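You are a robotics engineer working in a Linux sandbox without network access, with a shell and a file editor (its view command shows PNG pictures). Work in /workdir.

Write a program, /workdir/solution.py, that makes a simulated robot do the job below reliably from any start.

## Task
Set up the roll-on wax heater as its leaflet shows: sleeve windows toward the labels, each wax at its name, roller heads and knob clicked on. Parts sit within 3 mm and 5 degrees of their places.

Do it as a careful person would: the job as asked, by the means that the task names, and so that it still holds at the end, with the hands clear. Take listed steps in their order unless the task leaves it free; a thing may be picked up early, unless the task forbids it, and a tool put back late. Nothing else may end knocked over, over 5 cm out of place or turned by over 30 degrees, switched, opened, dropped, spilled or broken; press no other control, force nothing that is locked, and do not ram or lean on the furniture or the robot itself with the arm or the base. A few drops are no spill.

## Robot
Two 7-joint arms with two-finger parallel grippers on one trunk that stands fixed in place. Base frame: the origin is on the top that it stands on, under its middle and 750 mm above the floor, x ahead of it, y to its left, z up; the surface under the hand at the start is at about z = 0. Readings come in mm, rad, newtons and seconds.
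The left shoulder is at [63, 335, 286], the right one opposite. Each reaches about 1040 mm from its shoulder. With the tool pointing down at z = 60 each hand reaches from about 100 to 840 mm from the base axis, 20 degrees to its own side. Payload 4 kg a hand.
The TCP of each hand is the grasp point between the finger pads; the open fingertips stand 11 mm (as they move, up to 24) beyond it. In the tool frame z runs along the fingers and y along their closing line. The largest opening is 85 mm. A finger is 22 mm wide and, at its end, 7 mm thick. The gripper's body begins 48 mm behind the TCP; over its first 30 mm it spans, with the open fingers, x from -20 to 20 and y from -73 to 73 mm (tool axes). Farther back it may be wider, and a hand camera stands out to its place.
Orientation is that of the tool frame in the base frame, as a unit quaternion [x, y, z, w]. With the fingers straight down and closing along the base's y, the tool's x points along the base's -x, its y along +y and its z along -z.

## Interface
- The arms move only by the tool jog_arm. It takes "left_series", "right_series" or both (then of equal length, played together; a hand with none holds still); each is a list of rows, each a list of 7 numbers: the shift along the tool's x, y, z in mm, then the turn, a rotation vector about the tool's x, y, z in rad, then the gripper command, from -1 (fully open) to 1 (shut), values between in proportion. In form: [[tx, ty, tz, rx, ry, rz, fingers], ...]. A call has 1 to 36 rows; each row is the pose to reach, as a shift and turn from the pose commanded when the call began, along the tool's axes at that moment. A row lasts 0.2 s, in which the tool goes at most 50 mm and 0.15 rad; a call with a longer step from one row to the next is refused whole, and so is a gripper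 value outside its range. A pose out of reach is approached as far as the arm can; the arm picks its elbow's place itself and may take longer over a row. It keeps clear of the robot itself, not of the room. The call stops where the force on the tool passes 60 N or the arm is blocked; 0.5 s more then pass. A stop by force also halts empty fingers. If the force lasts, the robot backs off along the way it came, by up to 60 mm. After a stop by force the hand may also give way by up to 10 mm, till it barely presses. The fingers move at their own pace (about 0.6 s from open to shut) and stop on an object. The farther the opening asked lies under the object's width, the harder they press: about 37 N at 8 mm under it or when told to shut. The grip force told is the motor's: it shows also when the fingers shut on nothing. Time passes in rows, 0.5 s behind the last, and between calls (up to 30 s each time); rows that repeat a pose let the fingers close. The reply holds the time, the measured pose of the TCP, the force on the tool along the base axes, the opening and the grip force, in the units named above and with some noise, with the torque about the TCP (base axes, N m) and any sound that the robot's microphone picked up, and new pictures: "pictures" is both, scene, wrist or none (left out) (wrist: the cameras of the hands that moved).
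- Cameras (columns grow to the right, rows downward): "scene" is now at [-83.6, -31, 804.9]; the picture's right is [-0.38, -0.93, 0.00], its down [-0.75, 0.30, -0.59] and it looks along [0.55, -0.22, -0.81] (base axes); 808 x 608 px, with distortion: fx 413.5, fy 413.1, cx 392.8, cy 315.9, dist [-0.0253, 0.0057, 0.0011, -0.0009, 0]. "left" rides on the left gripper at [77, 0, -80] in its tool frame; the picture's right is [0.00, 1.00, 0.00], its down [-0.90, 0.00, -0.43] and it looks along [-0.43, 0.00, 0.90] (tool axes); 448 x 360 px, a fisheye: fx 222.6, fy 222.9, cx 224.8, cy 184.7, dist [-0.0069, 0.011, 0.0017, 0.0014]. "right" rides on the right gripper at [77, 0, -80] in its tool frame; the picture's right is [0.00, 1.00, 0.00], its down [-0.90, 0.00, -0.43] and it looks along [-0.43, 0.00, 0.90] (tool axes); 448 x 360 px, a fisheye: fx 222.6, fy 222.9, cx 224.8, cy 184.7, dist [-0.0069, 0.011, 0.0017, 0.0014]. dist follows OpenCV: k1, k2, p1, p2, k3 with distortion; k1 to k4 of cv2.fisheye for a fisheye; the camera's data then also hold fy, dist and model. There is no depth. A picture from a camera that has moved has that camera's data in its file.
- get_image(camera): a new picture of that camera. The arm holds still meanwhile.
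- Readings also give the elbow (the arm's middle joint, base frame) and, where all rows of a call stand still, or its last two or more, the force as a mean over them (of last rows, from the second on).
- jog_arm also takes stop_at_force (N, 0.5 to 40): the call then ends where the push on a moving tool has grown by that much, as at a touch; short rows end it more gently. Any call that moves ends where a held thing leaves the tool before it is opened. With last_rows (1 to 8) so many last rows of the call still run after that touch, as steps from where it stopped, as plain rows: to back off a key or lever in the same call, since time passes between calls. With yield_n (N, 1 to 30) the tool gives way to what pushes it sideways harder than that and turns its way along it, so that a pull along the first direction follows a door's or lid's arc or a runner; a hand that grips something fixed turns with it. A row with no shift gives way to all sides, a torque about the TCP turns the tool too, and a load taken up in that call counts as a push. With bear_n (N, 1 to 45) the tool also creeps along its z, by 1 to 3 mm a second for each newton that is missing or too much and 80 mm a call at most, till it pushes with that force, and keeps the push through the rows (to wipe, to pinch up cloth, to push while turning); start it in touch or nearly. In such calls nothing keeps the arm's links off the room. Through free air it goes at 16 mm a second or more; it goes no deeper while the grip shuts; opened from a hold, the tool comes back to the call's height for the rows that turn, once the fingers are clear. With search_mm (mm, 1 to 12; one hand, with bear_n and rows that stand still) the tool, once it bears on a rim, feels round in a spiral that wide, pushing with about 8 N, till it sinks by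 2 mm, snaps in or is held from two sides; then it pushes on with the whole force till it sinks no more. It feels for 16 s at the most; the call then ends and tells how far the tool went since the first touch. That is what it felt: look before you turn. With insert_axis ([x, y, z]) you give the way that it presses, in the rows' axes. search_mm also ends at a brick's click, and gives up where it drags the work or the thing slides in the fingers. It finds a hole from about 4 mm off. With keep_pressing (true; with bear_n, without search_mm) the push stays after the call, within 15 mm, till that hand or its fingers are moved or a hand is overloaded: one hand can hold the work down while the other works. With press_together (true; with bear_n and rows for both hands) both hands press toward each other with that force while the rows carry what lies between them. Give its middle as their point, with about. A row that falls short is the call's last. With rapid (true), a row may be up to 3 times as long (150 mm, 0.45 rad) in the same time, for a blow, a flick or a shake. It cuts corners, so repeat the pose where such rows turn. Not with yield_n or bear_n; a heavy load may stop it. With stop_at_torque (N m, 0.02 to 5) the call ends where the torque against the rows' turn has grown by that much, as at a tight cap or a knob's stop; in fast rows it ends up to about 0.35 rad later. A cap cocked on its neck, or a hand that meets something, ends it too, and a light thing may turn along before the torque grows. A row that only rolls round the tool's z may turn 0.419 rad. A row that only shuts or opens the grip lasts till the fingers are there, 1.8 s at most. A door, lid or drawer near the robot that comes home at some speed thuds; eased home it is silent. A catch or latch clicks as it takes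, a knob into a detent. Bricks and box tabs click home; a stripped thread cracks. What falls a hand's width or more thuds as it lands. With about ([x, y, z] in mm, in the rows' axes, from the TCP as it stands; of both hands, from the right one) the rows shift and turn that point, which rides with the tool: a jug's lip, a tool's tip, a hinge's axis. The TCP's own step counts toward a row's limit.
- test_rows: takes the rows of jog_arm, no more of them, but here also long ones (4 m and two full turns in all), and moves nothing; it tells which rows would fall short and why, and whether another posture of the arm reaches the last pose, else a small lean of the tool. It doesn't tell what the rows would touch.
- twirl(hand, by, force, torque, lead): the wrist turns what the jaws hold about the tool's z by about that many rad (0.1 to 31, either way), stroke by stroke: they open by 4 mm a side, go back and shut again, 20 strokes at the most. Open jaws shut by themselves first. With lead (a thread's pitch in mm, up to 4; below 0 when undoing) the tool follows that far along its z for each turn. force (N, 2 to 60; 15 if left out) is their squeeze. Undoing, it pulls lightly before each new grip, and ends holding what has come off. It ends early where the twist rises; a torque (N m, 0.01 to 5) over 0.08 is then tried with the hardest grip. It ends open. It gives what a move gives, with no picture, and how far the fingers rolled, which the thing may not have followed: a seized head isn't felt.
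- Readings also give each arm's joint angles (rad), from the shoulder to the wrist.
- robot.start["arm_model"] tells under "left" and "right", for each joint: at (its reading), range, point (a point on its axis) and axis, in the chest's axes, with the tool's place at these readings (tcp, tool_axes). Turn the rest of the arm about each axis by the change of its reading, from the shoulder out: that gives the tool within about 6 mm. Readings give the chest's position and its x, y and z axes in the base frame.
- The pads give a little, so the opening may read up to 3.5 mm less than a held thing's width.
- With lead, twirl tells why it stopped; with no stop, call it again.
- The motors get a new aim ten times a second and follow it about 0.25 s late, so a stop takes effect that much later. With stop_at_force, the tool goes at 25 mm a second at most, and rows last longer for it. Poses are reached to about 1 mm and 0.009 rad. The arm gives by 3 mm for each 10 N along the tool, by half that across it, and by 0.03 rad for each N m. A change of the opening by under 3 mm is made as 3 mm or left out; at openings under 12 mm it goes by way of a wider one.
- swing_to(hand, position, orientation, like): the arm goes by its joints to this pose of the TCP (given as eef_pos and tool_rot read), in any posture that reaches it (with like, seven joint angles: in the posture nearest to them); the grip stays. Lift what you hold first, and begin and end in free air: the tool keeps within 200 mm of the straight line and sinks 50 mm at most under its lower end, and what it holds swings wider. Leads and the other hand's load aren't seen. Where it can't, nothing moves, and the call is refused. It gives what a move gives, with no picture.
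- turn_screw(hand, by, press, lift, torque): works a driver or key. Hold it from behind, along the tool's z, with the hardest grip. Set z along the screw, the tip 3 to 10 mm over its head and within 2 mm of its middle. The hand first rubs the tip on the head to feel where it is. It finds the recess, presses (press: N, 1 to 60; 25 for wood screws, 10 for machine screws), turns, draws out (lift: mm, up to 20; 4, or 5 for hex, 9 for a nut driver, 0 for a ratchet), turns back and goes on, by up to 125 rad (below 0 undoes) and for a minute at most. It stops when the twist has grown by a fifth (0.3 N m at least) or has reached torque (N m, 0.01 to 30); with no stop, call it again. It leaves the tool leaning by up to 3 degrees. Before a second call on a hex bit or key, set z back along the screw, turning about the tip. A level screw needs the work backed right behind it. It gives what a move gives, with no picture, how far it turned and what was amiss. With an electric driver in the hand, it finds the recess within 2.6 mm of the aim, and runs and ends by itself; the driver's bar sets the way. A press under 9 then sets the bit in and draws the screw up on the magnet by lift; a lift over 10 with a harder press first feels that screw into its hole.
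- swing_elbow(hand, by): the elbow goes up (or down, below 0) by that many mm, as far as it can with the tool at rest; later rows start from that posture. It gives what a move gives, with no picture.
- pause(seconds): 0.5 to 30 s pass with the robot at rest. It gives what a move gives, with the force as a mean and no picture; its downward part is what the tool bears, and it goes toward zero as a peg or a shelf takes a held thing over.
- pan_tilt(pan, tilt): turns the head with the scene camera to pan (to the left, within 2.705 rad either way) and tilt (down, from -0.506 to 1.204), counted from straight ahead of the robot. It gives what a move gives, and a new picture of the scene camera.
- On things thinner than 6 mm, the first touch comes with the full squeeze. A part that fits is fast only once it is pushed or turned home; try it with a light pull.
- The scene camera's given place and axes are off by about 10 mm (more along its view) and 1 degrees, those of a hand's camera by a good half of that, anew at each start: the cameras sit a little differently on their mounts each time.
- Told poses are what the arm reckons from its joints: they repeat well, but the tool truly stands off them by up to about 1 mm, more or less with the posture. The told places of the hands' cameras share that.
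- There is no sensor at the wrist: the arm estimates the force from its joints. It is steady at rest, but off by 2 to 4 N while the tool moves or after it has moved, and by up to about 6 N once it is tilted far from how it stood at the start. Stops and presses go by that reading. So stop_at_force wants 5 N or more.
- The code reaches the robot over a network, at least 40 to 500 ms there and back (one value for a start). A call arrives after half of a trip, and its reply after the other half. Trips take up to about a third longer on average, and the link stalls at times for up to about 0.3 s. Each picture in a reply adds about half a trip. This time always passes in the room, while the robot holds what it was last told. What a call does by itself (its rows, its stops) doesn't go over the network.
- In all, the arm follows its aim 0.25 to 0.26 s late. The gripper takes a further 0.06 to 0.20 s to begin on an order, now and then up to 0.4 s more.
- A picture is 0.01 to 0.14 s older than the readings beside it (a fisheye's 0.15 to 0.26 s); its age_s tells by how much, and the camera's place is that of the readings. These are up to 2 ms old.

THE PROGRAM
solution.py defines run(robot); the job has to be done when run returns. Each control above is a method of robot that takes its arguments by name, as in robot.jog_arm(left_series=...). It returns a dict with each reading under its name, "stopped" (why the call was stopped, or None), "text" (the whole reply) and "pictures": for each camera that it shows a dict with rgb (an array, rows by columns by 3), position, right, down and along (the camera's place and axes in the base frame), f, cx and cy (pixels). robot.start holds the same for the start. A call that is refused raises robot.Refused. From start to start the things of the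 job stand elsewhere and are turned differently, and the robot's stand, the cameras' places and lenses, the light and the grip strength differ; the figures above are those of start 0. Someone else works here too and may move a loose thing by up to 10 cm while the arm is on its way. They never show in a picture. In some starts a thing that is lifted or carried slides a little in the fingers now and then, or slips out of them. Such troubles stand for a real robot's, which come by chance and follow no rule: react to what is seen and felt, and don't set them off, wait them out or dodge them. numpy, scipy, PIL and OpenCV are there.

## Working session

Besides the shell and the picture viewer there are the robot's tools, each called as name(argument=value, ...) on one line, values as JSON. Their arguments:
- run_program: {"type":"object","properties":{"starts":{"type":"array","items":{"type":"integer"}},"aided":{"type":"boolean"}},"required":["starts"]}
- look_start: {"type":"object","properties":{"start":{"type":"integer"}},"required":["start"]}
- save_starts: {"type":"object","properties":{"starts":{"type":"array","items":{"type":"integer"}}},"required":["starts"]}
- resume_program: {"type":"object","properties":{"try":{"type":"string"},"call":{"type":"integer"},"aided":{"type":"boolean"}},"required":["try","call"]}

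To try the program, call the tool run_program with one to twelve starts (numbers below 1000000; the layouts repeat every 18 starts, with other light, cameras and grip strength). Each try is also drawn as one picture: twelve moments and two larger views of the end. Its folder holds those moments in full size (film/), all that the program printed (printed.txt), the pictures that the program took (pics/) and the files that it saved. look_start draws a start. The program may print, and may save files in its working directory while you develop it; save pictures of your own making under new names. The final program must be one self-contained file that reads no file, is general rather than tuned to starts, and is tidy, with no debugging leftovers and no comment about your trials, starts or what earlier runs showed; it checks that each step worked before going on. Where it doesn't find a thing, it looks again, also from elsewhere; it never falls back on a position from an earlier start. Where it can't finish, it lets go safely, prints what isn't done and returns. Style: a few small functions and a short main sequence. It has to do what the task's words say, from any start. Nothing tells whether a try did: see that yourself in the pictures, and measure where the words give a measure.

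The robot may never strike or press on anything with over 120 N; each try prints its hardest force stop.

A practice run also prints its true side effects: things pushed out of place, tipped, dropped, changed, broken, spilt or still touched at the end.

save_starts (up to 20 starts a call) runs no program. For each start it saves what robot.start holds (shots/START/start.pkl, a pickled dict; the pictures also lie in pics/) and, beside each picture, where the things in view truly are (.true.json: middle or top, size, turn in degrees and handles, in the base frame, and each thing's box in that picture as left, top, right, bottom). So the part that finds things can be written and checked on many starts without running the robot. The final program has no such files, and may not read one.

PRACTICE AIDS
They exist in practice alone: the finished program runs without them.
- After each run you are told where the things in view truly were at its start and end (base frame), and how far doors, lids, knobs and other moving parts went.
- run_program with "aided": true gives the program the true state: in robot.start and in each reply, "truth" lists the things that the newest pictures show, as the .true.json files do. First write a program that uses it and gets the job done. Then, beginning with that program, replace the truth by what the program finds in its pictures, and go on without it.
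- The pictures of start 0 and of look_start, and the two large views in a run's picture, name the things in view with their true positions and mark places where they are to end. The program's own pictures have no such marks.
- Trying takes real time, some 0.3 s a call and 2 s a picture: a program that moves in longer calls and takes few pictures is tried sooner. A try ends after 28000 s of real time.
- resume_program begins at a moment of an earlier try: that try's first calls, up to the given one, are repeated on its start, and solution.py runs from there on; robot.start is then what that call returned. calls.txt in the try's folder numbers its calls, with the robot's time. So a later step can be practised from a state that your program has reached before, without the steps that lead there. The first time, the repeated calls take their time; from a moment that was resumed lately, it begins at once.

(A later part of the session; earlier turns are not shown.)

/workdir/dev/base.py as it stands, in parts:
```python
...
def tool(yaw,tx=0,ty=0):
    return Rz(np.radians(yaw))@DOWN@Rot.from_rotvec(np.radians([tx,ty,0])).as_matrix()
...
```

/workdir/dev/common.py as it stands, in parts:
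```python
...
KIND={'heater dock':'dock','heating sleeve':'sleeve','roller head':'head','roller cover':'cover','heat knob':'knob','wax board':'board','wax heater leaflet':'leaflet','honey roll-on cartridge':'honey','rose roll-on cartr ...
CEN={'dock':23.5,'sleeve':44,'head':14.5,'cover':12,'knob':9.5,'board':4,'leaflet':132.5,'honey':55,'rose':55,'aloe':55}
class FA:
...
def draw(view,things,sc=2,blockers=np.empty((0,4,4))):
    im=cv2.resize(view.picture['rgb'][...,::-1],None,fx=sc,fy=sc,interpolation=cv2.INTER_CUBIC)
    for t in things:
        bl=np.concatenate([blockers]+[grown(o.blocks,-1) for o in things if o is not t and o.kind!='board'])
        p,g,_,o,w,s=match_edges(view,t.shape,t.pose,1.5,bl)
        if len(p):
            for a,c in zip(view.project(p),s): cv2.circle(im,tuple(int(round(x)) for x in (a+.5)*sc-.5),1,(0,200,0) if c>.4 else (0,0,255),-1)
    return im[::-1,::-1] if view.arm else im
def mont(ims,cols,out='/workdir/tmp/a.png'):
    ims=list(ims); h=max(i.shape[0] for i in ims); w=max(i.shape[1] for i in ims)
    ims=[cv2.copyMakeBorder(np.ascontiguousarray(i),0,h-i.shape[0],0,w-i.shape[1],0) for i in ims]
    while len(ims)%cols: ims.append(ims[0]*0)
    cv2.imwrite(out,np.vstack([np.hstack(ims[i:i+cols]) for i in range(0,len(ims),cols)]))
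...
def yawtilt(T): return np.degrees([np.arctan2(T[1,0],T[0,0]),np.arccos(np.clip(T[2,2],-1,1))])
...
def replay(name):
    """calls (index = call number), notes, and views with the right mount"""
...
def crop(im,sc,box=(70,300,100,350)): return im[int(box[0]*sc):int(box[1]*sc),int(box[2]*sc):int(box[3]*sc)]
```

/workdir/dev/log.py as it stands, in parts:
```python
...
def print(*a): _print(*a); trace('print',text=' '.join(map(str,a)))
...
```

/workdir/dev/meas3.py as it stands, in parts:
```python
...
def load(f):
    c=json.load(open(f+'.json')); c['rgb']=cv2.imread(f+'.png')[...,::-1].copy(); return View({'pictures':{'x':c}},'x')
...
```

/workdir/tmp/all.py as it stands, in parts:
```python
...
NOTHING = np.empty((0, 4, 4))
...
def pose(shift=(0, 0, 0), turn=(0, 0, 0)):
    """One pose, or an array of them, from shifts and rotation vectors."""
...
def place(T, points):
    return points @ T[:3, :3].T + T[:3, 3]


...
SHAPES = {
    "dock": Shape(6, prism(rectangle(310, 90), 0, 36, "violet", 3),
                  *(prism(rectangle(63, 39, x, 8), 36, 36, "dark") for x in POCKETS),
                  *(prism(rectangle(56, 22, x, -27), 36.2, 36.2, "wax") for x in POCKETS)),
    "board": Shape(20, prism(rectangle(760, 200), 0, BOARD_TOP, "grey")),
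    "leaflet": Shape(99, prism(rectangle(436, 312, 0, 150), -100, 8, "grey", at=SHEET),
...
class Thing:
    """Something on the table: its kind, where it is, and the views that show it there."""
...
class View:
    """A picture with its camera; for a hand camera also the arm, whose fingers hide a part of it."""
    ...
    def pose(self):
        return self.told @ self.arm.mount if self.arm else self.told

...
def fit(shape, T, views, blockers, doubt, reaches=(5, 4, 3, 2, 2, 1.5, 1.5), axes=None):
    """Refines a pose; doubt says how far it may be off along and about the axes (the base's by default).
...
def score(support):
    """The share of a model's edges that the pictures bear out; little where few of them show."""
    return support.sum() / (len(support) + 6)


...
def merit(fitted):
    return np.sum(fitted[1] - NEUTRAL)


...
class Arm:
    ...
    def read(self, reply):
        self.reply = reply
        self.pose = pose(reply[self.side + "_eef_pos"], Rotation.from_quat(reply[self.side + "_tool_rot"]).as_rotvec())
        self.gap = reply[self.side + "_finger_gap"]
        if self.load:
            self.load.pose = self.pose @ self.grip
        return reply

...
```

```bash
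cd /workdir; cat dev/common.py dev/notes.py dev/calls.py dev/ed.py dev/plan_all.sh dev/t_plan.py; ls runs; nproc
```

```text
05:50 planner fixed (skew grips, way_out routes); dev/plan_all.sh dry-runs all layouts; dev/calls.py RUN lo hi prints calls. Runs in one call are parallel (~25 min for a full job)
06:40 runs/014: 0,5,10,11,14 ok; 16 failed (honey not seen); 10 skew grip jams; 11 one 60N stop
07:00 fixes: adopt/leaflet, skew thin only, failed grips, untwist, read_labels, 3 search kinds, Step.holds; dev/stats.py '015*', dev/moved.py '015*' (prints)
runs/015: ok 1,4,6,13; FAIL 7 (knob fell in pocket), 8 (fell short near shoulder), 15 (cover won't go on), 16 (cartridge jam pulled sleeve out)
import pickle,sys,time,glob
SRC=''.join(open(f).read() for f in sorted(glob.glob('/workdir/src/*.py')))
def trace(*a,**k): pass
exec(compile(SRC,'/workdir/tmp/all.py','exec')); open('/workdir/tmp/all.py','w').write(SRC)
np.set_printoptions(suppress=True,precision=2,linewidth=170)
KIND={'heater dock':'dock','heating sleeve':'sleeve','roller head':'head','roller cover':'cover','heat knob':'knob','wax board':'board','wax heater leaflet':'leaflet','honey roll-on cartridge':'honey','rose roll-on cartridge':'rose','aloe roll-on cartridge':'aloe'}
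CEN={'dock':23.5,'sleeve':44,'head':14.5,'cover':12,'knob':9.5,'board':4,'leaflet':132.5,'honey':55,'rose':55,'aloe':55}
class FA:
    def __init__(s): s.mount=np.eye(4)
def survey_views(f):
    st,L=pickle.load(open(f,'rb')); a=FA(); V=[]; truth={}
    for l in L:
        a.pose,a.gap=l['pose'],l['gap']; V.append(View(l['pic'],a))
    return st,a,V,[t for t in st['truth'] if t['name'] in KIND]
def draw(view,things,sc=2,blockers=np.empty((0,4,4))):
    im=cv2.resize(view.picture['rgb'][...,::-1],None,fx=sc,fy=sc,interpolation=cv2.INTER_CUBIC)
    for t in things:
        bl=np.concatenate([blockers]+[grown(o.blocks,-1) for o in things if o is not t and o.kind!='board'])
        p,g,_,o,w,s=match_edges(view,t.shape,t.pose,1.5,bl)
        if len(p):
            for a,c in zip(view.project(p),s): cv2.circle(im,tuple(int(round(x)) for x in (a+.5)*sc-.5),1,(0,200,0) if c>.4 else (0,0,255),-1)
    return im[::-1,::-1] if view.arm else im
def mont(ims,cols,out='/workdir/tmp/a.png'):
    ims=list(ims); h=max(i.shape[0] for i in ims); w=max(i.shape[1] for i in ims)
    ims=[cv2.copyMakeBorder(np.ascontiguousarray(i),0,h-i.shape[0],0,w-i.shape[1],0) for i in ims]
    while len(ims)%cols: ims.append(ims[0]*0)
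    cv2.imwrite(out,np.vstack([np.hstack(ims[i:i+cols]) for i in range(0,len(ims),cols)]))
def centre(t): return place(t.pose,CEN[t.kind]*Z)
def yawtilt(T): return np.degrees([np.arctan2(T[1,0],T[0,0]),np.arccos(np.clip(T[2,2],-1,1))])
def load_log(f):
    out=[]
    with open(f,'rb') as h:
        while True:
            try: n,a,r=pickle.load(h)
            except Exception: break
            if n!='note' and isinstance(r,dict):
                for p in r['pictures'].values(): p['rgb']=cv2.imdecode(p['rgb'],1)
            out.append((n,a,r))
    return out
def judge(t,tr):
    c=centre(t); best=min((x for x in tr if KIND.get(x['name']) not in (None,'dock','board','leaflet')),key=lambda x:norm(np.array(x['centre'])-c))
    d=c-best['centre']; ok=KIND[best['name']]==t.kind and norm(d)<9
    yt=yawtilt(t.pose)
    return ok,'%-6s %.2f lead %4.0f %s %s'%(t.kind,t.score,t.lead,'OK ' if ok else 'BAD(%s)'%KIND[best['name']] if norm(d)<60 else 'ghost',(d.round(1) if norm(d)<60 else c.round()))+' yaw %.0f/%s tilt %.0f/%s'%(yt[0],best.get('yaw'),yt[1],best.get('tilt'))
def replay(name):
    """calls (index = call number), notes, and views with the right mount"""
    L=load_log('/workdir/runs/%s/log.pkl'%name); calls=[x for x in L if x[0]!='note']; N=[(a,r) for n,a,r in L if n=='note']
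    class R: start=calls[0][2]
    arms={s:Arm(R,s) for s in ('left','right')}; V={}
    for i,(n,a,r) in enumerate(calls):
        if isinstance(r,dict):
            for s,A in arms.items():
                if s+'_eef_pos' in r: A.read(r)
            if n=='get_image': A=arms[a['camera']]; V[i]=View(r['pictures'][a['camera']],A); V[i].tool=A.pose.copy(); V[i].gap=A.gap; V[i].truth=r.get('truth')
            if n=='pan_tilt': V[i]=View(r['pictures']['scene']); V[i].truth=r.get('truth')
    for t,d in N:
        if t=='stock':
            used=[v.arm for v in V.values() if v.arm][0]; used.mount=d['mount']
    return calls,N,V,arms
def crop(im,sc,box=(70,300,100,350)): return im[int(box[0]*sc):int(box[1]*sc),int(box[2]*sc):int(box[3]*sc)]
import sys,pickle,numpy as np
def notes(f):
    with open(f,'rb') as h:
        while True:
            try: n,a,r=pickle.load(h)
            except Exception: break
            if n=='note': yield a,r
def fmt(k,v):
    if k=='off': return '[%s | %s]'%(' '.join('%.1f'%x for x in v[:3]),' '.join('%.1f'%x for x in np.degrees(v[3:])))
    if k=='things': return '\n   '+'\n   '.join('%s %.2f %s yaw %.0f tilt %.0f'%(a,b,T[:3,3].round(),np.degrees(np.arctan2(T[1,0],T[0,0])),np.degrees(np.arccos(np.clip(T[2,2],-1,1)))) for a,b,T in v)
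    if k=='found': return 'None' if not v else '%.2f '%v[0]+fmt('',v[1])
    if isinstance(v,np.ndarray) and v.shape==(4,4): return '%s y%.0f t%.0f'%(v[:3,3].round(1),np.degrees(np.arctan2(v[1,0],v[0,0])),np.degrees(np.arccos(np.clip(v[2,2],-1,1))))
    if isinstance(v,(float,np.floating)): return '%.2f'%v
    return str(v)
if __name__=='__main__':
    np.set_printoptions(suppress=True)
    lo,hi=(int(sys.argv[2]),int(sys.argv[3])) if len(sys.argv)>3 else (0,1e9); tags=sys.argv[4].split(',') if len(sys.argv)>4 else None
    for tag,d in notes('/workdir/runs/%s/log.pkl'%sys.argv[1]):
        if lo<=d['call']<=hi and (not tags or tag in tags): print(d['call'],tag,' '.join('%s=%s'%(k,fmt(k,v)) for k,v in d.items() if k not in('call','cpu')))
exec(open('/workdir/dev/common.py').read())
L=[x for x in load_log('/workdir/runs/%s/log.pkl'%sys.argv[1]) if x[0]!='note']
class R: start=L[0][2]
A={s:Arm(R,s) for s in ('left','right')}
for i,(n,a,r) in enumerate(L):
    if isinstance(r,str): print(i,n,'REFUSED',r[:200]); continue
    side='left' if 'left_series' in a or a.get('hand')=='left' else 'right'; arm=A[side]; P=arm.pose
    if 'left_eef_pos' in r: [x.read(r) for x in A.values()]
    if int(sys.argv[2])<=i<=int(sys.argv[3]):
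        if n in('get_image','pan_tilt'): print(i,n); continue
        s='%d %s %s'%(i,n[:9],side[0])
        if n=='jog_arm':
            row=a[side+'_series'][-1]; aim=P@pose(row[:3],row[3:6]); s+=' rows %d aim %s miss %s %s'%(len(a[side+'_series']),aim[:3,3].round(),between(aim,arm.pose).round(2),{k:v for k,v in a.items() if 'series' not in k} or '')
        j=[v for k,v in r.items() if k.startswith(side+'_joint')][0]
        print(s,'gap',arm.gap,'F',r[side+'_contact_force'],'q',np.round(j,1),'sag %.0f'%norm(arm.posture(arm.pose)[1]-r[side+'_elbow']),'roll %.1f'%arm.posture(arm.pose)[3],str(r['stopped'])[:110] if r['stopped'] else '',r.get('heard') or '')
def sub(f,a,b,n=1):
    f='/workdir/src/'+f if '/' not in f else f
    s=open(f).read(); assert a in s,(f,a); open(f,'w').write(s.replace(a,b,n))
def cut(f,a,b,new):
    f='/workdir/src/'+f if '/' not in f else f
    s=open(f).read(); i=s.index(a); j=s.index(b,i+1) if b else len(s); open(f,'w').write(s[:i]+new+s[j:])
cd /workdir; (OMP_NUM_THREADS=1 python3 dev/t_plan.py 0 1 5 6 7 8 12 17 3 > tmp/p1 2>&1 & OMP_NUM_THREADS=1 python3 dev/t_plan.py 10 11 13 14 15 16 2 4 9 > tmp/p2 2>&1; wait); cat tmp/p1 tmp/p2 | sed -E 's/ [a-z]+:\.( |$)/ /g; s/ [a-z]+:\.( |$)/ /g;s/ [a-z]+:\.( |$)/ /g;s/ [a-z]+:\.( |$)/ /g; s/ o20.20//g'
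exec(open('/workdir/dev/common.py').read())
import json
class FR:
    def __init__(s,st): s.start=st
def truth_things(s):
    out={}
    for f in ('scene','left','right'):
        for t in json.load(open(f'/workdir/shots/{s}/pics/000_{f}.true.json'))['things']:
            if t['name'] in KIND: out[(t['name'],tuple(t['centre']))]=t
    return list(out.values())
def thing_of(t,board,rng):
    k=KIND[t['name']]; sh=SHAPES[k]; tilt=t['tilt']; h=t['foot_top_z'][1]-t['foot_top_z'][0]
    R=pose(turn=np.radians(t['yaw'])*Z)
    if tilt>60:
        ax=X if abs(h-sh.size[1])<abs(h-sh.size[0]) else Y
        R=R@pose(turn=np.radians(tilt)*ax*rng.choice([-1,1]))
    elif tilt>2:
        y=place(inv(board.pose),np.array(t['centre'])); a=board.pose[:3,0]*-np.sign(y[1]) if abs(abs(y[1])-100)<abs(abs(y[0])-380) else board.pose[:3,1]*np.sign(y[0])
        R=pose(turn=np.radians(tilt)*a)@R
    T=pose(t['centre'])@R@pose(-CEN[k]*Z)
    if k=='leaflet': T=T@pose((0,-96.5,0))
    if tilt<=2: T[2,3]=t['foot_top_z'][0]
    th=Thing(k,T); th.score=1; return th
def make_bench(s,seed=0):
    rng=np.random.default_rng(seed)
    st=pickle.load(open(f'/workdir/shots/{s}/start.pkl','rb')); b=Bench(FR(st)); tr=truth_things(s)
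    b.dock=thing_of([t for t in tr if t['name']=='heater dock'][0],None,rng)
    bt=[t for t in tr if t['name']=='wax board']
    b.board=thing_of(bt[0],None,rng) if bt else Thing('board',b.dock.pose@pose((0,-42,-8)))
    b.leaflet=thing_of([t for t in tr if 'leaflet' in t['name']][0],None,rng)
    b.loose=[thing_of(t,b.board,rng) for t in tr if KIND[t['name']] in PARTS]
    b.arms.sort(key=lambda arm: norm(arm.shoulder - b.dock.middle)); b.headroom=125
    for a in b.arms: a.pose=pose(a.shoulder + (300, 200 * a.sign, 130), (a.sign * .6 + PI) * Z) @ DOWN; a.parked=True
    return b
read_labels=lambda dock: WAXES
def dry(b):
    out=[]
    for step in leaflet_steps(b.dock):
        txt=step.kind[:2]+':'; t0=time.time()
        for part in [p for p in b.loose if p.kind==step.kind]:
            m=choose_move(b,part,step)
            if m: break
        for n in range(5):
            if m is None: txt+='NONE%s'%part.middle.round(); break
            a=m.arm; part.pose=skewed(part,m.skew); txt+=("S%.2f"%m.skew if m.skew else ""); pre=part.pose@m.grip@pose(-BACK_OFF*Z); a.load=None; a.gap=85
            r1=b.route(a,pre,m.opening); a.pose=raised(part.pose@m.grip,25); a.gap=m.width; a.load=part; a.grip=inv(m.grip)
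            goal=raised(m.end@m.grip,step.depth+HOVER if m.seats else 25); r2=b.route(a,goal,m.width); a.load=None; a.pose=m.end@m.grip@pose(-BACK_OFF*Z)
            lean=lambda T: int(round(np.degrees(np.arccos(-T[2,2].clip(-1,1)))))
            plain=m.seats and m.cost<3.6 and r1 is not None and r2 is not None and a is b.arms[0]
            txt+='.' if plain else '[%s%.1f %d>%d w%d o%d/%d%s%s]'%('' if a is b.arms[0] else 'OTHER ',m.cost,lean(part.pose@m.grip),lean(m.end@m.grip),m.width,m.opening-m.width,m.release-m.width,' NOROUTE1' if r1 is None else '',' NOROUTE2' if r2 is None else '')
            if a is not b.arms[0]: a.pose=pose(a.shoulder + (300, 200 * a.sign, 130), (a.sign * .6 + PI) * Z) @ DOWN
            part.pose=m.end
            if m.seats: break
            m=choose_move(b,part,step)
        part.pose=step.goal; step.part=part; b.loose.remove(part); b.seated.append(part)
        out.append(txt+('(%.0fs)'%(time.time()-t0) if time.time()-t0>4 else ''))
    return ' '.join(out)
if __name__=='__main__':
    for s in map(int,sys.argv[1:]): print(s,dry(make_bench(s)),flush=True)
002_start0
003_start0
004_start0
005_start14
005_start5
006_start3
007_start3
008_start3
009_start3
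010_start3
011_start3
012_start3
013_start2
013_start3
013_start9
014_start0
014_start10
014_start11
014_start14
014_start16
014_start5
015_start1
015_start13
015_start15
015_start16
015_start4
015_start6
015_start7
015_start8
2
```

```bash
cd /workdir; cat runs/015_start16/printed.txt | head -30; python3 dev/notes.py 015_start16 235 330 | cut -c1-200; echo; cat runs/015_start8/printed.txt | head
```

```text
aloe cartridge: the aloe cartridge does not go in
aloe cartridge: no aloe is to be seen
aloe cartridge: no aloe is to be seen
aloe cartridge: no aloe is to be seen
aloe cartridge: no aloe is to be seen
aloe cartridge: no aloe is to be seen
aloe cartridge: no aloe is to be seen
aloe cartridge: no aloe is to be seen
aloe cartridge: no aloe is to be seen
aloe cartridge: no aloe is to be seen
aloe cartridge: no aloe is to be seen
aloe cartridge: no aloe is to be seen
aloe cartridge: no aloe is to be seen
aloe cartridge: no aloe is to be seen
aloe cartridge: no aloe is to be seen
Stopped: the aloe cartridge could not be seated
Not done: aloe cartridge, honey roller head, rose roller head, aloe roller head, honey cover, rose cover, aloe cover
236 touch over=78.13 off=[-0.5 0.1 -78.1 | -0.2 -0.1 -0.1]
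237 spiral over=0.33 off=[1.6 -0.1 -0.3 | -0.1 -0.0 0.0] why=
238 load n=44 kept=0.60 slid=0.61 off=[-0.1 -0.0 -0.0 | -0.0 -0.0 -0.0]
238 in over=0.35 clicked=False
244 dock n=423 score=0.64 off=[0.1 -0.2 0.0 | 0.0 0.0 -0.0]
244 check score=0.77 off=[-0.0 0.8 0.3 | 0.4 -0.6 -0.0]
249 inspect kind=aloe lost=False found=0.82 [ 798.3 -514.3    8.3] y35 t0
249 move name=aloe cartridge side=right cost=4.72 seats=True skew=0 grip=[-10.    0.   88.2] y180 t165 end=[ 453.2 -253.8   34.3] y-39 t0 part=[ 798.3 -514.3    8.3] y35 t0
251 pick n=94 score=0.80 off=[0.3 0.0 -0.0 | -0.1 -0.2 -0.4]
254 shut gap=26.00 off=[0.2 0.2 0.1 | 0.1 0.2 0.1]
259 load n=48 kept=0.36 slid=0.50 off=[-1.7 -0.1 -11.3 | -0.1 -0.7 0.0]
259 dock n=152 score=0.70 off=[-0.1 0.2 -0.0 | 0.0 0.0 -0.0]
259 holder n=77 score=0.68 off=[-0.2 -0.5 -0.0 | 0.0 -0.0 0.1]
262 load n=78 kept=0.45 slid=0.67 off=[5.7 0.5 14.8 | 0.0 0.3 0.1]
262 dock n=130 score=0.73 off=[0.5 -0.4 -0.0 | -0.0 0.0 -0.0]
262 holder n=65 score=0.75 off=[-0.7 -1.3 -0.0 | 0.0 -0.0 -0.2]
265 touch over=77.55 off=[-19.5 1.0 -75.0 | -0.3 0.1 0.1]
266 spiral over=77.65 off=[-19.1 3.0 -75.3 | -0.2 -0.0 1.0] why=
267 load n=78 kept=0.70 slid=0.69 off=[-0.1 -0.2 -0.3 | -0.1 0.2 -0.0]
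267 in over=77.96 clicked=False
270 load n=77 kept=0.64 slid=0.64 off=[0.1 -0.3 0.0 | -0.1 0.0 -0.0]
270 dock n=145 score=0.71 off=[-0.2 0.3 0.0 | -0.0 0.0 0.0]
270 holder n=70 score=0.82 off=[0.3 1.3 0.0 | -0.0 0.0 -0.4]
272 load n=78 kept=0.70 slid=0.69 off=[0.2 0.2 0.1 | 0.0 0.0 0.1]
272 dock n=137 score=0.72 off=[0.0 -0.0 0.0 | -0.0 0.0 -0.0]
272 holder n=67 score=0.77 off=[0.1 0.1 -0.0 | 0.0 0.0 -0.0]
274 touch over=10.94 off=[-3.0 0.4 -10.5 | 0.1 0.4 -0.4]
275 spiral over=11.34 off=[-5.3 2.3 -10.3 | 0.6 0.7 0.9] why=
277 load n=46 kept=0.63 slid=0.64 off=[-0.1 0.0 -0.3 | 0.0 -0.0 -0.0]
277 in over=11.27 clicked=False
279 load n=77 kept=0.40 slid=0.41 off=[0.0 0.0 -0.2 | 0.0 -0.1 -0.0]
279 dock n=147 score=0.62 off=[-0.8 -0.2 -0.0 | 0.0 0.0 0.0]
279 holder n=69 score=0.22 off=[-0.5 -0.3 -0.0 | -0.0 -0.0 -0.1]
281 load n=77 kept=0.38 slid=0.39 off=[0.1 0.0 -0.1 | -0.0 -0.0 0.0]
281 dock n=138 score=0.64 off=[0.2 -0.1 0.0 | 0.0 0.0 -0.1]
281 holder n=67 score=0.29 off=[-0.2 0.0 0.0 | -0.0 -0.0 0.0]
283 touch over=31.80 off=[-8.1 0.8 -30.8 | 0.2 -0.0 0.0]
284 spiral over=25.50 off=[-1.6 -2.0 -26.0 | -0.4 -0.4 0.2] why=
286 load n=46 kept=0.61 slid=0.62 off=[0.6 -0.0 0.1 | -0.0 -0.4 0.0]
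286 in over=12.70 clicked=False
288 load n=76 kept=0.39 slid=0.40 off=[0.3 -0.2 0.1 | -0.1 -0.2 0.0]
288 dock n=140 score=0.64 off=[-0.1 0.2 -0.0 | 0.0 0.0 0.1]
288 holder n=65 score=0.24 off=[0.0 -0.0 -0.0 | -0.0 0.0 0.0]
290 load n=78 kept=0.41 slid=0.41 off=[-0.2 0.2 -0.2 | 0.1 0.0 0.0]
290 dock n=136 score=0.66 off=[0.1 -0.1 0.0 | 0.0 0.0 -0.1]
290 holder n=68 score=0.25 off=[0.2 0.2 0.0 | -0.0 0.0 0.1]
292 touch over=30.26 off=[-7.4 0.4 -29.4 | -0.1 0.1 0.2]
293 spiral over=28.86 off=[-4.1 -2.0 -28.7 | -0.3 -1.0 0.8] why=
295 load n=54 kept=0.53 slid=0.59 off=[-0.2 0.1 0.7 | 0.1 -2.8 -0.1]
295 in over=28.43 clicked=False
296 print text=aloe cartridge: the aloe cartridge does not go in
299 load n=79 kept=0.42 slid=0.43 off=[0.1 -0.0 0.0 | 0.0 0.0 0.0]
302 down touched=True off=[-3.2 -0.5 -19.8 | 0.1 0.2 0.2]
316 inspect kind=aloe lost=False found=None
320 search kind=aloe left=3 things=
   

aloe sleeve: the right arm fell short of its aim
aloe sleeve: the right arm fell short of its aim
aloe sleeve: the right arm fell short of its aim
aloe sleeve: the right arm fell short of its aim
aloe sleeve: the right arm fell short of its aim
aloe sleeve: the right arm fell short of its aim
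aloe sleeve: the right arm fell short of its aim
aloe sleeve: the right arm fell short of its aim
aloe sleeve: the right arm fell short of its aim
aloe sleeve: the right arm fell short of its aim
```

```bash
cd /workdir && cat dev/stats.py dev/t_hold.py dev/t_self.py dev/spirals.py; python3 dev/stats.py '01[45]*' | cut -c1-220 | head -60
```

```text
import sys,glob,numpy as np
sys.path.insert(0,'/workdir/dev'); from notes import notes
np.set_printoptions(suppress=True,precision=2,linewidth=170)
from collections import defaultdict
S=defaultdict(list)
for d in sorted(x for a in sys.argv[1:] for x in glob.glob('/workdir/runs/'+a)):
    kind=None
    for t,x in notes(d+'/log.pkl'):
        if t=='move': kind=x['name'].split()[-1]
        if t in('holder','check','pick','dock'): S[t,kind,'score'].append(x['score'])
        if t=='load': S[t,kind,'best'].append(max(x['kept'],x['slid']))
        if t=='inspect' and x['found']: S[t,x['kind'],'score'].append(x['found'][0])
        if t=='check': S[t,kind,'xy'].append(np.hypot(*x['off'][:2])); S[t,kind,'z'].append(x['off'][2]); S[t,kind,'ang'].append(np.degrees(np.linalg.norm(x['off'][3:])))
        if t=='touch': S[t,kind,'over'].append(x['over'])
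        if t=='in': S[t,kind,'over'].append(x['over'])
        if t=='spiral': S[t,kind,'over'].append(x['over'])
for k in sorted(S,key=str): print(k,len(S[k]),np.percentile(S[k],[0,10,50,90,100]))
exec(open('/workdir/dev/common.py').read())
from collections import defaultdict
OFF={'sleeve':(8,16),'cart':(8,26),'head':(8,128)}
R=defaultdict(list)
for r in sorted(x[14:] for a in sys.argv[1:] for x in glob.glob('/workdir/runs/'+a)):
    calls,N,V,arms=replay(r); st=[d for t,d in N if t=='stock'][0]; D0=st['things'][0][2]; k=0
    for t,d in N:
        if t=='move': name=d['name']; k=0
        if t!='holder': continue
        k+=1
        if k>4: continue
        v=V[d['call']]
        if not (v.arm.mount!=np.eye(4)).any(): continue
        wax=name.split()[0]; what=name.split()[-1]; x=POCKETS[WAXES.index(wax)]
        hk,lk,z={'cartridge':('sleeve',wax,16),'head':(wax,'head',26),'cover':('head','cover',128)}[what]
        td=[t for t in v.truth if 'dock' in t['name']]
        if not td: continue
        D=pose((np.array(td[0]['centre'])-place(D0,23.5*Z))*(1,1,0))@D0
        nom=D@pose((x,8,z)); c=place(nom,CEN[hk]*Z)
        th=[t for t in v.truth if KIND.get(t['name'])==hk and norm(np.array(t['centre'])-c)<6]
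        tl=[t for t in v.truth if KIND.get(t['name'])==lk and norm((np.array(t['centre'])-c)[:2])<15]
        if not th or not tl: continue
        L=pose(tl[0]['centre'],np.radians(tl[0]['yaw'])*Z)@pose(-CEN[lk]*Z)
        L,s=fit(SHAPES[lk],L,[v],NOTHING,(1,.5,1,.01,.02,.01),(3,2,2,1.5),v.tool)
        others=[D@pose((xx,8,16))@SHAPES['sleeve'].blocks for xx in POCKETS]
        bl=grown(np.concatenate([L@SHAPES[lk].blocks,*others]),-1)
        D,s=fit(SHAPES['dock'],D,[v],bl,(3,3,.1,.0005,.0005,.02)); nom=D@pose((x,8,z))
        bl=grown(np.concatenate([L@SHAPES[lk].blocks,*[o for o,xx in zip(others,POCKETS) if xx!=x or hk!='sleeve']]),-1)
        rel=np.array(tl[0]['centre'])-th[0]['centre']
        def err(T): return (inv(D)[:3,:3]@((place(L,CEN[lk]*Z)-place(T,CEN[hk]*Z))-rel))[:2]
        R[what,'nominal'].append(err(nom))
        for nm,sg,re in (('wide',1.2,(5,4,3,2,2,1.5,1.5)),('narrow',1.2,(2.5,2,1.5,1.5)),('tight',.4,(2.5,2,1.5,1.5)),('tight.25',.25,(2.5,2,1.5,1.5))):
            T,s=fit(SHAPES[hk],nom,[v],bl,(sg,sg,.05,.0005,.0005,.015),re); R[what,nm].append(err(T))
            if nm=='narrow' and abs(err(T)).max()>1.3: print(r,d['call'],name,err(T),err(nom),'load err',place(L,CEN[lk]*Z)-tl[0]['centre'],'holder err',place(T,CEN[hk]*Z)-th[0]['centre'],'%.2f'%score(s))
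for k in sorted(R): e=np.array(R[k]); print(k,len(e),'mean',e.mean(0),'rms',np.sqrt((e**2).mean(0)),'max',abs(e).max(0))
exec(open('/workdir/dev/common.py').read())
def raw(f):
    with open(f,'rb') as h:
        while True:
            try: n,a,r=pickle.load(h)
            except Exception: break
            if n!='note' and isinstance(r,dict): yield n,a,r
            elif n!='note': yield n,a,None
rows=[]
def dseg(p,a,b):
    t=np.clip((p-a)@(b-a)/((b-a)@(b-a)),0,1); return norm(p-a-t[...,None]*(b-a),axis=-1)
for d in sorted(x for a in sys.argv[1:] for x in glob.glob('/workdir/runs/'+a)):
    A=None; prev=0
    for i,(n,a,r) in enumerate(raw(d+'/log.pkl')):
        if A is None:
            class R: start=r
            A={s:Arm(R,s) for s in ('left','right')}
        if not r or 'left_eef_pos' not in r: continue
        side='left' if 'left_series' in a else 'right'; arm=A[side]; P=arm.pose
        [x.read(r) for x in A.values()]
        if n=='jog_arm' and len(a)==1:
            row=a[side+'_series'][-1]; aim=P@pose(row[:3],row[3:6]); miss=norm(aim[:3,3]-arm.pose[:3,3])
            path=P@pose(*np.split(np.array(a[side+'_series'])[:,:6],2,1))
            ds=[dseg(place(T,np.array([(0,0,0.),(77,0,-100),(0,0,-200)])),arm.shoulder,arm.posture(T)[1]) for T in path]
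            w,e,bend,roll=arm.posture(path); wr=norm((w-arm.shoulder)[:,:2],axis=1)
            rows.append((miss,d[14:],i,np.min(ds,0).round(),round(arm.strain(path).max(),2),wr.min().round(),np.round(r[side+'_joint angles'],1),round(norm(arm.posture(arm.pose)[1]-r[side+'_elbow']))))
seen=set()
for r in rows:
    if r[0]>8 and (r[1],r[2]//30) not in seen: seen.add((r[1],r[2]//30)); print('MISS %.0f'%r[0],*r[1:])
for r in sorted([r for r in rows if r[0]<8],key=lambda r:r[3].min())[:14]: print('ok',*r[1:])
import pickle,sys,glob,re
for d in sorted(x for a in sys.argv[1:] for x in glob.glob('/workdir/runs/'+a)):
    i=-1; name=None; k=0
    with open(d+'/log.pkl','rb') as h:
        while True:
            try: n,a,r=pickle.load(h)
            except Exception: break
            if n=='note':
                if a=='move': name=r['name']
                continue
            i+=1
            if 'search_mm' in a and isinstance(r,dict):
                k+=1
                if k<12: print(d[14:],i,name,a['search_mm'],[l[:230] for l in r['text'].split('\n') if 'search' in l or 'felt' in l or 'spiral' in l or 'stopped' in l or 'sank' in l])
('check', 'cartridge', 'ang') 32 [0.3  0.48 0.93 1.44 1.9 ]
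('check', 'cartridge', 'score') 32 [0.6  0.67 0.72 0.75 0.79]
('check', 'cartridge', 'xy') 32 [0.27 0.69 1.47 2.8  3.41]
('check', 'cartridge', 'z') 32 [-1.21 -0.71 -0.01  0.41  1.52]
('check', 'cover', 'ang') 29 [0.33 0.52 1.26 2.15 2.74]
('check', 'cover', 'score') 29 [0.57 0.59 0.65 0.7  0.72]
('check', 'cover', 'xy') 29 [0.05 0.22 0.51 1.28 2.74]
('check', 'cover', 'z') 29 [-1.53 -0.94 -0.23  0.46  1.05]
('check', 'head', 'ang') 30 [0.46 0.52 0.94 1.49 1.88]
('check', 'head', 'score') 30 [0.59 0.61 0.66 0.7  0.73]
('check', 'head', 'xy') 30 [0.13 0.3  0.6  1.31 1.61]
('check', 'head', 'z') 30 [-1.01 -0.49 -0.    0.22  0.49]
('check', 'knob', 'ang') 14 [0.49 0.65 1.17 2.02 2.36]
('check', 'knob', 'score') 14 [0.35 0.62 0.72 0.75 0.75]
('check', 'knob', 'xy') 14 [0.06 0.12 0.27 0.48 5.16]
('check', 'knob', 'z') 14 [-2.78  0.28  0.48  0.62  0.64]
('check', 'sleeve', 'ang') 38 [0.13 0.19 0.38 0.77 0.99]
('check', 'sleeve', 'score') 38 [0.73 0.77 0.82 0.84 0.85]
('check', 'sleeve', 'xy') 38 [0.04 0.24 0.59 1.   1.69]
('check', 'sleeve', 'z') 38 [-0.62 -0.02  0.4   0.85  1.1 ]
('dock', 'cartridge', 'score') 108 [0.42 0.6  0.69 0.79 0.84]
('dock', 'cover', 'score') 195 [0.38 0.57 0.72 0.77 0.82]
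('dock', 'head', 'score') 90 [0.53 0.64 0.73 0.78 0.84]
('dock', 'knob', 'score') 42 [0.54 0.69 0.75 0.8  0.84]
('dock', 'sleeve', 'score') 114 [0.46 0.57 0.74 0.85 0.87]
('holder', 'cartridge', 'score') 76 [0.22 0.57 0.67 0.75 0.82]
('holder', 'cover', 'score') 166 [0.33 0.36 0.43 0.64 0.71]
('holder', 'head', 'score') 60 [0.49 0.55 0.62 0.68 0.7 ]
('in', 'cartridge', 'over') 38 [-4.65 -0.55 -0.02 11.7  78.05]
('in', 'cover', 'over') 83 [-1.63 -0.38  9.91 10.68 18.21]
('in', 'head', 'over') 30 [-1.52 -0.75 -0.35  0.19  4.53]
('in', 'knob', 'over') 14 [-4.75 -1.93  0.78  2.13  2.41]
('in', 'sleeve', 'over') 38 [-0.12 -0.03  0.2   0.62  0.89]
('inspect', 'aloe', 'score') 22 [0.63 0.73 0.79 0.82 0.85]
('inspect', 'cover', 'score') 47 [0.57 0.64 0.71 0.75 0.8 ]
('inspect', 'head', 'score') 32 [0.53 0.56 0.63 0.7  0.72]
('inspect', 'honey', 'score') 15 [0.68 0.74 0.8  0.85 0.87]
('inspect', 'knob', 'score') 18 [0.58 0.71 0.79 0.84 0.85]
('inspect', 'rose', 'score') 18 [0.61 0.68 0.76 0.82 0.84]
('inspect', 'sleeve', 'score') 51 [0.63 0.68 0.75 0.79 0.83]
('load', 'cartridge', 'best') 134 [0.26 0.53 0.64 0.73 0.84]
('load', 'cover', 'best') 263 [0.43 0.52 0.59 0.64 0.73]
('load', 'head', 'best') 90 [0.33 0.59 0.65 0.69 0.72]
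('load', 'knob', 'best') 46 [0.33 0.52 0.6  0.68 0.71]
('load', 'sleeve', 'best') 121 [0.48 0.64 0.72 0.77 0.82]
('pick', 'cartridge', 'score') 55 [0.53 0.66 0.74 0.81 0.85]
('pick', 'cover', 'score') 47 [0.46 0.53 0.64 0.75 0.78]
('pick', 'head', 'score') 32 [0.06 0.59 0.65 0.73 0.77]
('pick', 'knob', 'score') 18 [0.55 0.57 0.69 0.75 0.78]
('pick', 'sleeve', 'score') 51 [0.44 0.61 0.73 0.83 0.87]
('spiral', 'cartridge', 'over') 19 [-3.65 -0.68  0.14 26.17 77.65]
('spiral', 'cover', 'over') 53 [-1.85  9.24 10.49 11.21 18.6 ]
('spiral', 'sleeve', 'over') 12 [-0.23 -0.2   0.15  0.44  0.7 ]
('touch', 'cartridge', 'over') 38 [-0.64 -0.07 77.42 78.1  78.48]
('touch', 'cover', 'over') 83 [-1.45 -0.19 10.4  11.18 18.05]
('touch', 'head', 'over') 30 [4.81 5.13 6.07 6.71 7.15]
('touch', 'knob', 'over') 14 [-0.42  1.18  1.84  2.36  2.7 ]
('touch', 'sleeve', 'over') 38 [-0.21  0.12 19.37 20.17 20.63]
```

```bash
cd /workdir && cat > dev/t_slide.py <<'EOF'
exec(open('/workdir/dev/common.py').read())
# true slide of the load at the first look after each pick
rows=[]
for r in sorted(x[14:] for a in sys.argv[1:] for x in glob.glob('/workdir/runs/'+a)):
    calls,N,V,arms=replay(r); first=False
    for t,d in N:
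        if t=='move': mv=d; first=True; kind=d['name'].split()[-1]; kind=d['name'].split()[0] if kind=='cartridge' else kind
        if t=='load' and first:
            first=False; v=V[d['call']]; P=v.tool@inv(mv['grip']); c=place(P,CEN[kind]*Z)
            tl=[x for x in v.truth if KIND.get(x['name'])==kind and norm(np.array(x['centre'])-c)<50]
            if not tl: continue
            e=inv(v.tool)[:3,:3]@(np.array(tl[0]['centre'])-c)
            rows.append((r,d['call'],kind,v.picture,v.tool,v.gap,v.arm.mount,P,np.array(tl[0]['centre']),e))
            if norm(e)>4: print(r,d['call'],kind,'true',e,'tilt',tl[0].get('tilt'),'est',d['off'][:3],np.degrees(d['off'][4]).round(),'%.2f %.2f'%(d['kept'],d['slid']))
print(len(rows)); pickle.dump(rows,open('/workdir/tmp/slides.pkl','wb'))
EOF
python3 dev/t_slide.py '01[345]*'
```

```text
013_start2 319 head true [ 0.76 -0.55  4.57] tilt 0 est [-1.24  0.71  5.73] -1.0 0.43 0.69
014_start0 237 rose true [ 5.58 -0.34 -4.95] tilt 90 est [0.28 0.07 0.37] -0.0 0.74 0.75
014_start0 255 rose true [-34.98   0.13  -4.22] tilt 27 est [ 7.42 -0.19 -3.77] 4.0 0.09 0.26
014_start0 282 rose true [-17.08   0.26  19.94] tilt 0 est [-16.47  -0.05  19.5 ] -2.0 0.12 0.78
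014_start10 190 sleeve true [-3.16 -0.22  4.23] tilt 1 est [-2.47 -0.02  7.93] -2.0 0.33 0.74
014_start14 136 sleeve true [-3.61 -0.08  6.07] tilt 0 est [-3.24  0.14  7.89] -0.0 0.16 0.64
014_start14 256 aloe true [-2.05  0.29  4.84] tilt 5 est [-1.29 -0.01  3.51] -5.0 0.10 0.71
014_start5 324 aloe true [-1.2   0.29  3.86] tilt 1 est [-2.02  0.2   4.15] 0.0 0.55 0.80
015_start15 228 honey true [ 0.75 -0.97  5.97] tilt 0 est [-0.45  0.4   7.21] 0.0 0.48 0.72
015_start15 305 head true [-0.76  0.52  5.08] tilt 0 est [-1.21 -0.03  5.99] 1.0 0.37 0.67
015_start15 547 cover true [-1.09  0.41  4.57] tilt 0 est [-0.41  0.08  4.93] -1.0 0.22 0.55
015_start16 259 aloe true [ 8.47  0.98 24.  ] tilt 1 est [ -1.7   -0.07 -11.29] -1.0 0.36 0.50
015_start4 129 sleeve true [ 1.09  0.05 12.15] tilt 0 est [ 0.8   0.14 12.33] -1.0 0.35 0.66
232
```

```bash
cd /workdir && cat > dev/t_slide2.py <<'EOF'
exec(open('/workdir/dev/common.py').read())
rows=pickle.load(open('/workdir/tmp/slides.pkl','rb'))
def see(shape,P,v,tool):
    kept = fit(shape, P, [v], NOTHING, (.8, .3, .8, .005, .012, .005), (3, 2, 2, 1.5), tool)
    down = np.arctan2(-tool[2,0], -tool[2,2])
    slides = product((0, -6, 6), range(-7, 36, 7), (0, -.2, .2, -.45, .45)) if score(kept[1]) < TH else [(0, 0, 0)]
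    slid = max((fit(shape, tool @ pose(turn=down*Y) @ pose((x, 0, z), (turn-down) * Y) @ inv(tool) @ P, [v], NOTHING,
                    (5, .3, 5, .005, .15, .005), (9, 6, 4, 3, 2, 2, 1.5), tool) for x, z, turn in slides), key=merit)
    T, support = slid if score(slid[1]) > score(kept[1]) + .06 and merit(slid) > merit(kept) + 3 else kept
    return T,score(kept[1]),score(slid[1])
TH=.6
E=[]
for r,c,kind,pic,tool,gap,mount,P,true,e in rows:
    a=FA(); a.pose,a.gap,a.mount=tool,gap,mount; v=View(pic,a); t0=time.time()
    T,k,s=see(SHAPES[kind],P,v,tool); err=inv(tool)[:3,:3]@(place(T,CEN[kind]*Z)-true); E.append(err)
    if norm(e)>4 or norm(err)>3: print(r,c,kind,e,'err',err,'%.2f %.2f %.1fs'%(k,s,time.time()-t0),yawtilt(T))
print(np.percentile(norm(E,axis=1),[50,90,99]))
EOF
OMP_NUM_THREADS=1 python3 dev/t_slide2.py
```

```text
013_start2 319 head [ 0.76 -0.55  4.57] err [-1.86  1.21  0.91] 0.38 0.68 1.9s [135.03   0.66]
014_start0 215 rose [0.09 0.45 0.4 ] err [-2.71 -0.4  -2.49] 0.37 0.58 1.3s [134.8    3.19]
014_start0 237 rose [ 5.58 -0.34 -4.95] err [-5.49  0.39  5.26] 0.74 0.75 0.1s [19.18 89.71]
014_start0 255 rose [-34.98   0.13  -4.22] err [15.37 -0.05  9.61] 0.09 0.26 1.2s [-135.17   22.09]
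014_start0 282 rose [-17.08   0.26  19.94] err [ 3.51 -0.26 -7.06] 0.12 0.54 1.2s [44.99 19.63]
014_start10 190 sleeve [-3.16 -0.22  4.23] err [-0.58  0.18  3.94] 0.33 0.74 1.4s [-14.88   1.26]
014_start10 438 head [-0.33  2.55  1.35] err [12.29 -2.58 34.14] 0.31 0.39 2.0s [45.56 18.64]
014_start11 78 knob [-0.04 -0.89  0.11] err [ 6.29  0.85 -9.42] 0.08 0.17 1.0s [165.69  14.35]
014_start11 470 cover [ 1.45  0.18 -0.07] err [-4.06 -0.18  5.17] 0.23 0.49 1.0s [-74.97   3.97]
014_start14 136 sleeve [-3.61 -0.08  6.07] err [0.27 0.18 1.67] 0.16 0.64 1.3s [74.85  0.34]
014_start14 256 aloe [-2.05  0.29  4.84] err [ 0.74 -0.3   0.14] 0.10 0.71 1.3s [-14.76   5.1 ]
014_start5 202 sleeve [-0.3  -0.23  1.46] err [-5.09  0.22  2.61] 0.59 0.66 1.0s [-165.39    1.67]
014_start5 324 aloe [-1.2   0.29  3.86] err [-0.55 -0.11 -0.09] 0.55 0.80 1.3s [105.     0.45]
014_start5 623 cover [-0.   -0.23 -0.4 ] err [-3.74  0.15  0.32] 0.43 0.54 1.0s [45.01  8.3 ]
015_start1 234 aloe [0.15 0.03 3.37] err [-2.49 -0.03  4.22] 0.47 0.63 1.3s [-46.02   0.24]
015_start15 228 honey [ 0.75 -0.97  5.97] err [-0.82  1.29  1.23] 0.48 0.72 1.3s [-45.28   0.35]
015_start15 305 head [-0.76  0.52  5.08] err [-0.27 -0.55  0.9 ] 0.37 0.68 1.8s [-44.97   0.92]
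015_start15 547 cover [-1.09  0.41  4.57] err [ 0.52 -0.34  0.35] 0.22 0.55 1.0s [134.79   0.67]
015_start15 897 cover [-0.46  0.76  0.17] err [-1.34 -0.74  3.22] 0.46 0.54 1.1s [134.53   0.78]
015_start16 259 aloe [ 8.47  0.98 24.  ] err [-0.21 -0.81  0.32] 0.36 0.66 1.4s [-39.2    0.47]
015_start4 129 sleeve [ 1.09  0.05 12.15] err [-0.67  0.04  0.19] 0.35 0.66 1.3s [-48.42   0.57]
015_start4 370 cover [ 0.7   0.26 -0.04] err [-1.21 -0.18  3.19] 0.42 0.57 1.0s [131.5    2.27]
[ 0.82  1.76 10.29]
```

```bash
cd /workdir && cat > dev/t_slide3.py <<'EOF'
exec(open('/workdir/dev/t_slide2.py').read().split("E=[]")[0])
ims=[]
for r,c,kind,pic,tool,gap,mount,P,true,e in rows:
    if (r[4:],c) in [('start10',438),('start0',255),('start0',282),('start5',623),('start4',370),('start0',215),('start5',202),('start1',234)]:
        a=FA(); a.pose,a.gap,a.mount=tool,gap,mount; v=View(pic,a)
        T,k,s=see(SHAPES[kind],P,v,tool); print(r,c)
        ims.append(np.vstack([crop(draw(v,[Thing(kind,Q)],2),2,(90,290,125,325)) for Q in (P,T)]))
mont(ims,4)
EOF
OMP_NUM_THREADS=1 python3 dev/t_slide3.py
```

```text
014_start0 215
014_start0 255
014_start0 282
014_start10 438
014_start5 202
014_start5 623
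015_start1 234
015_start4 370
```

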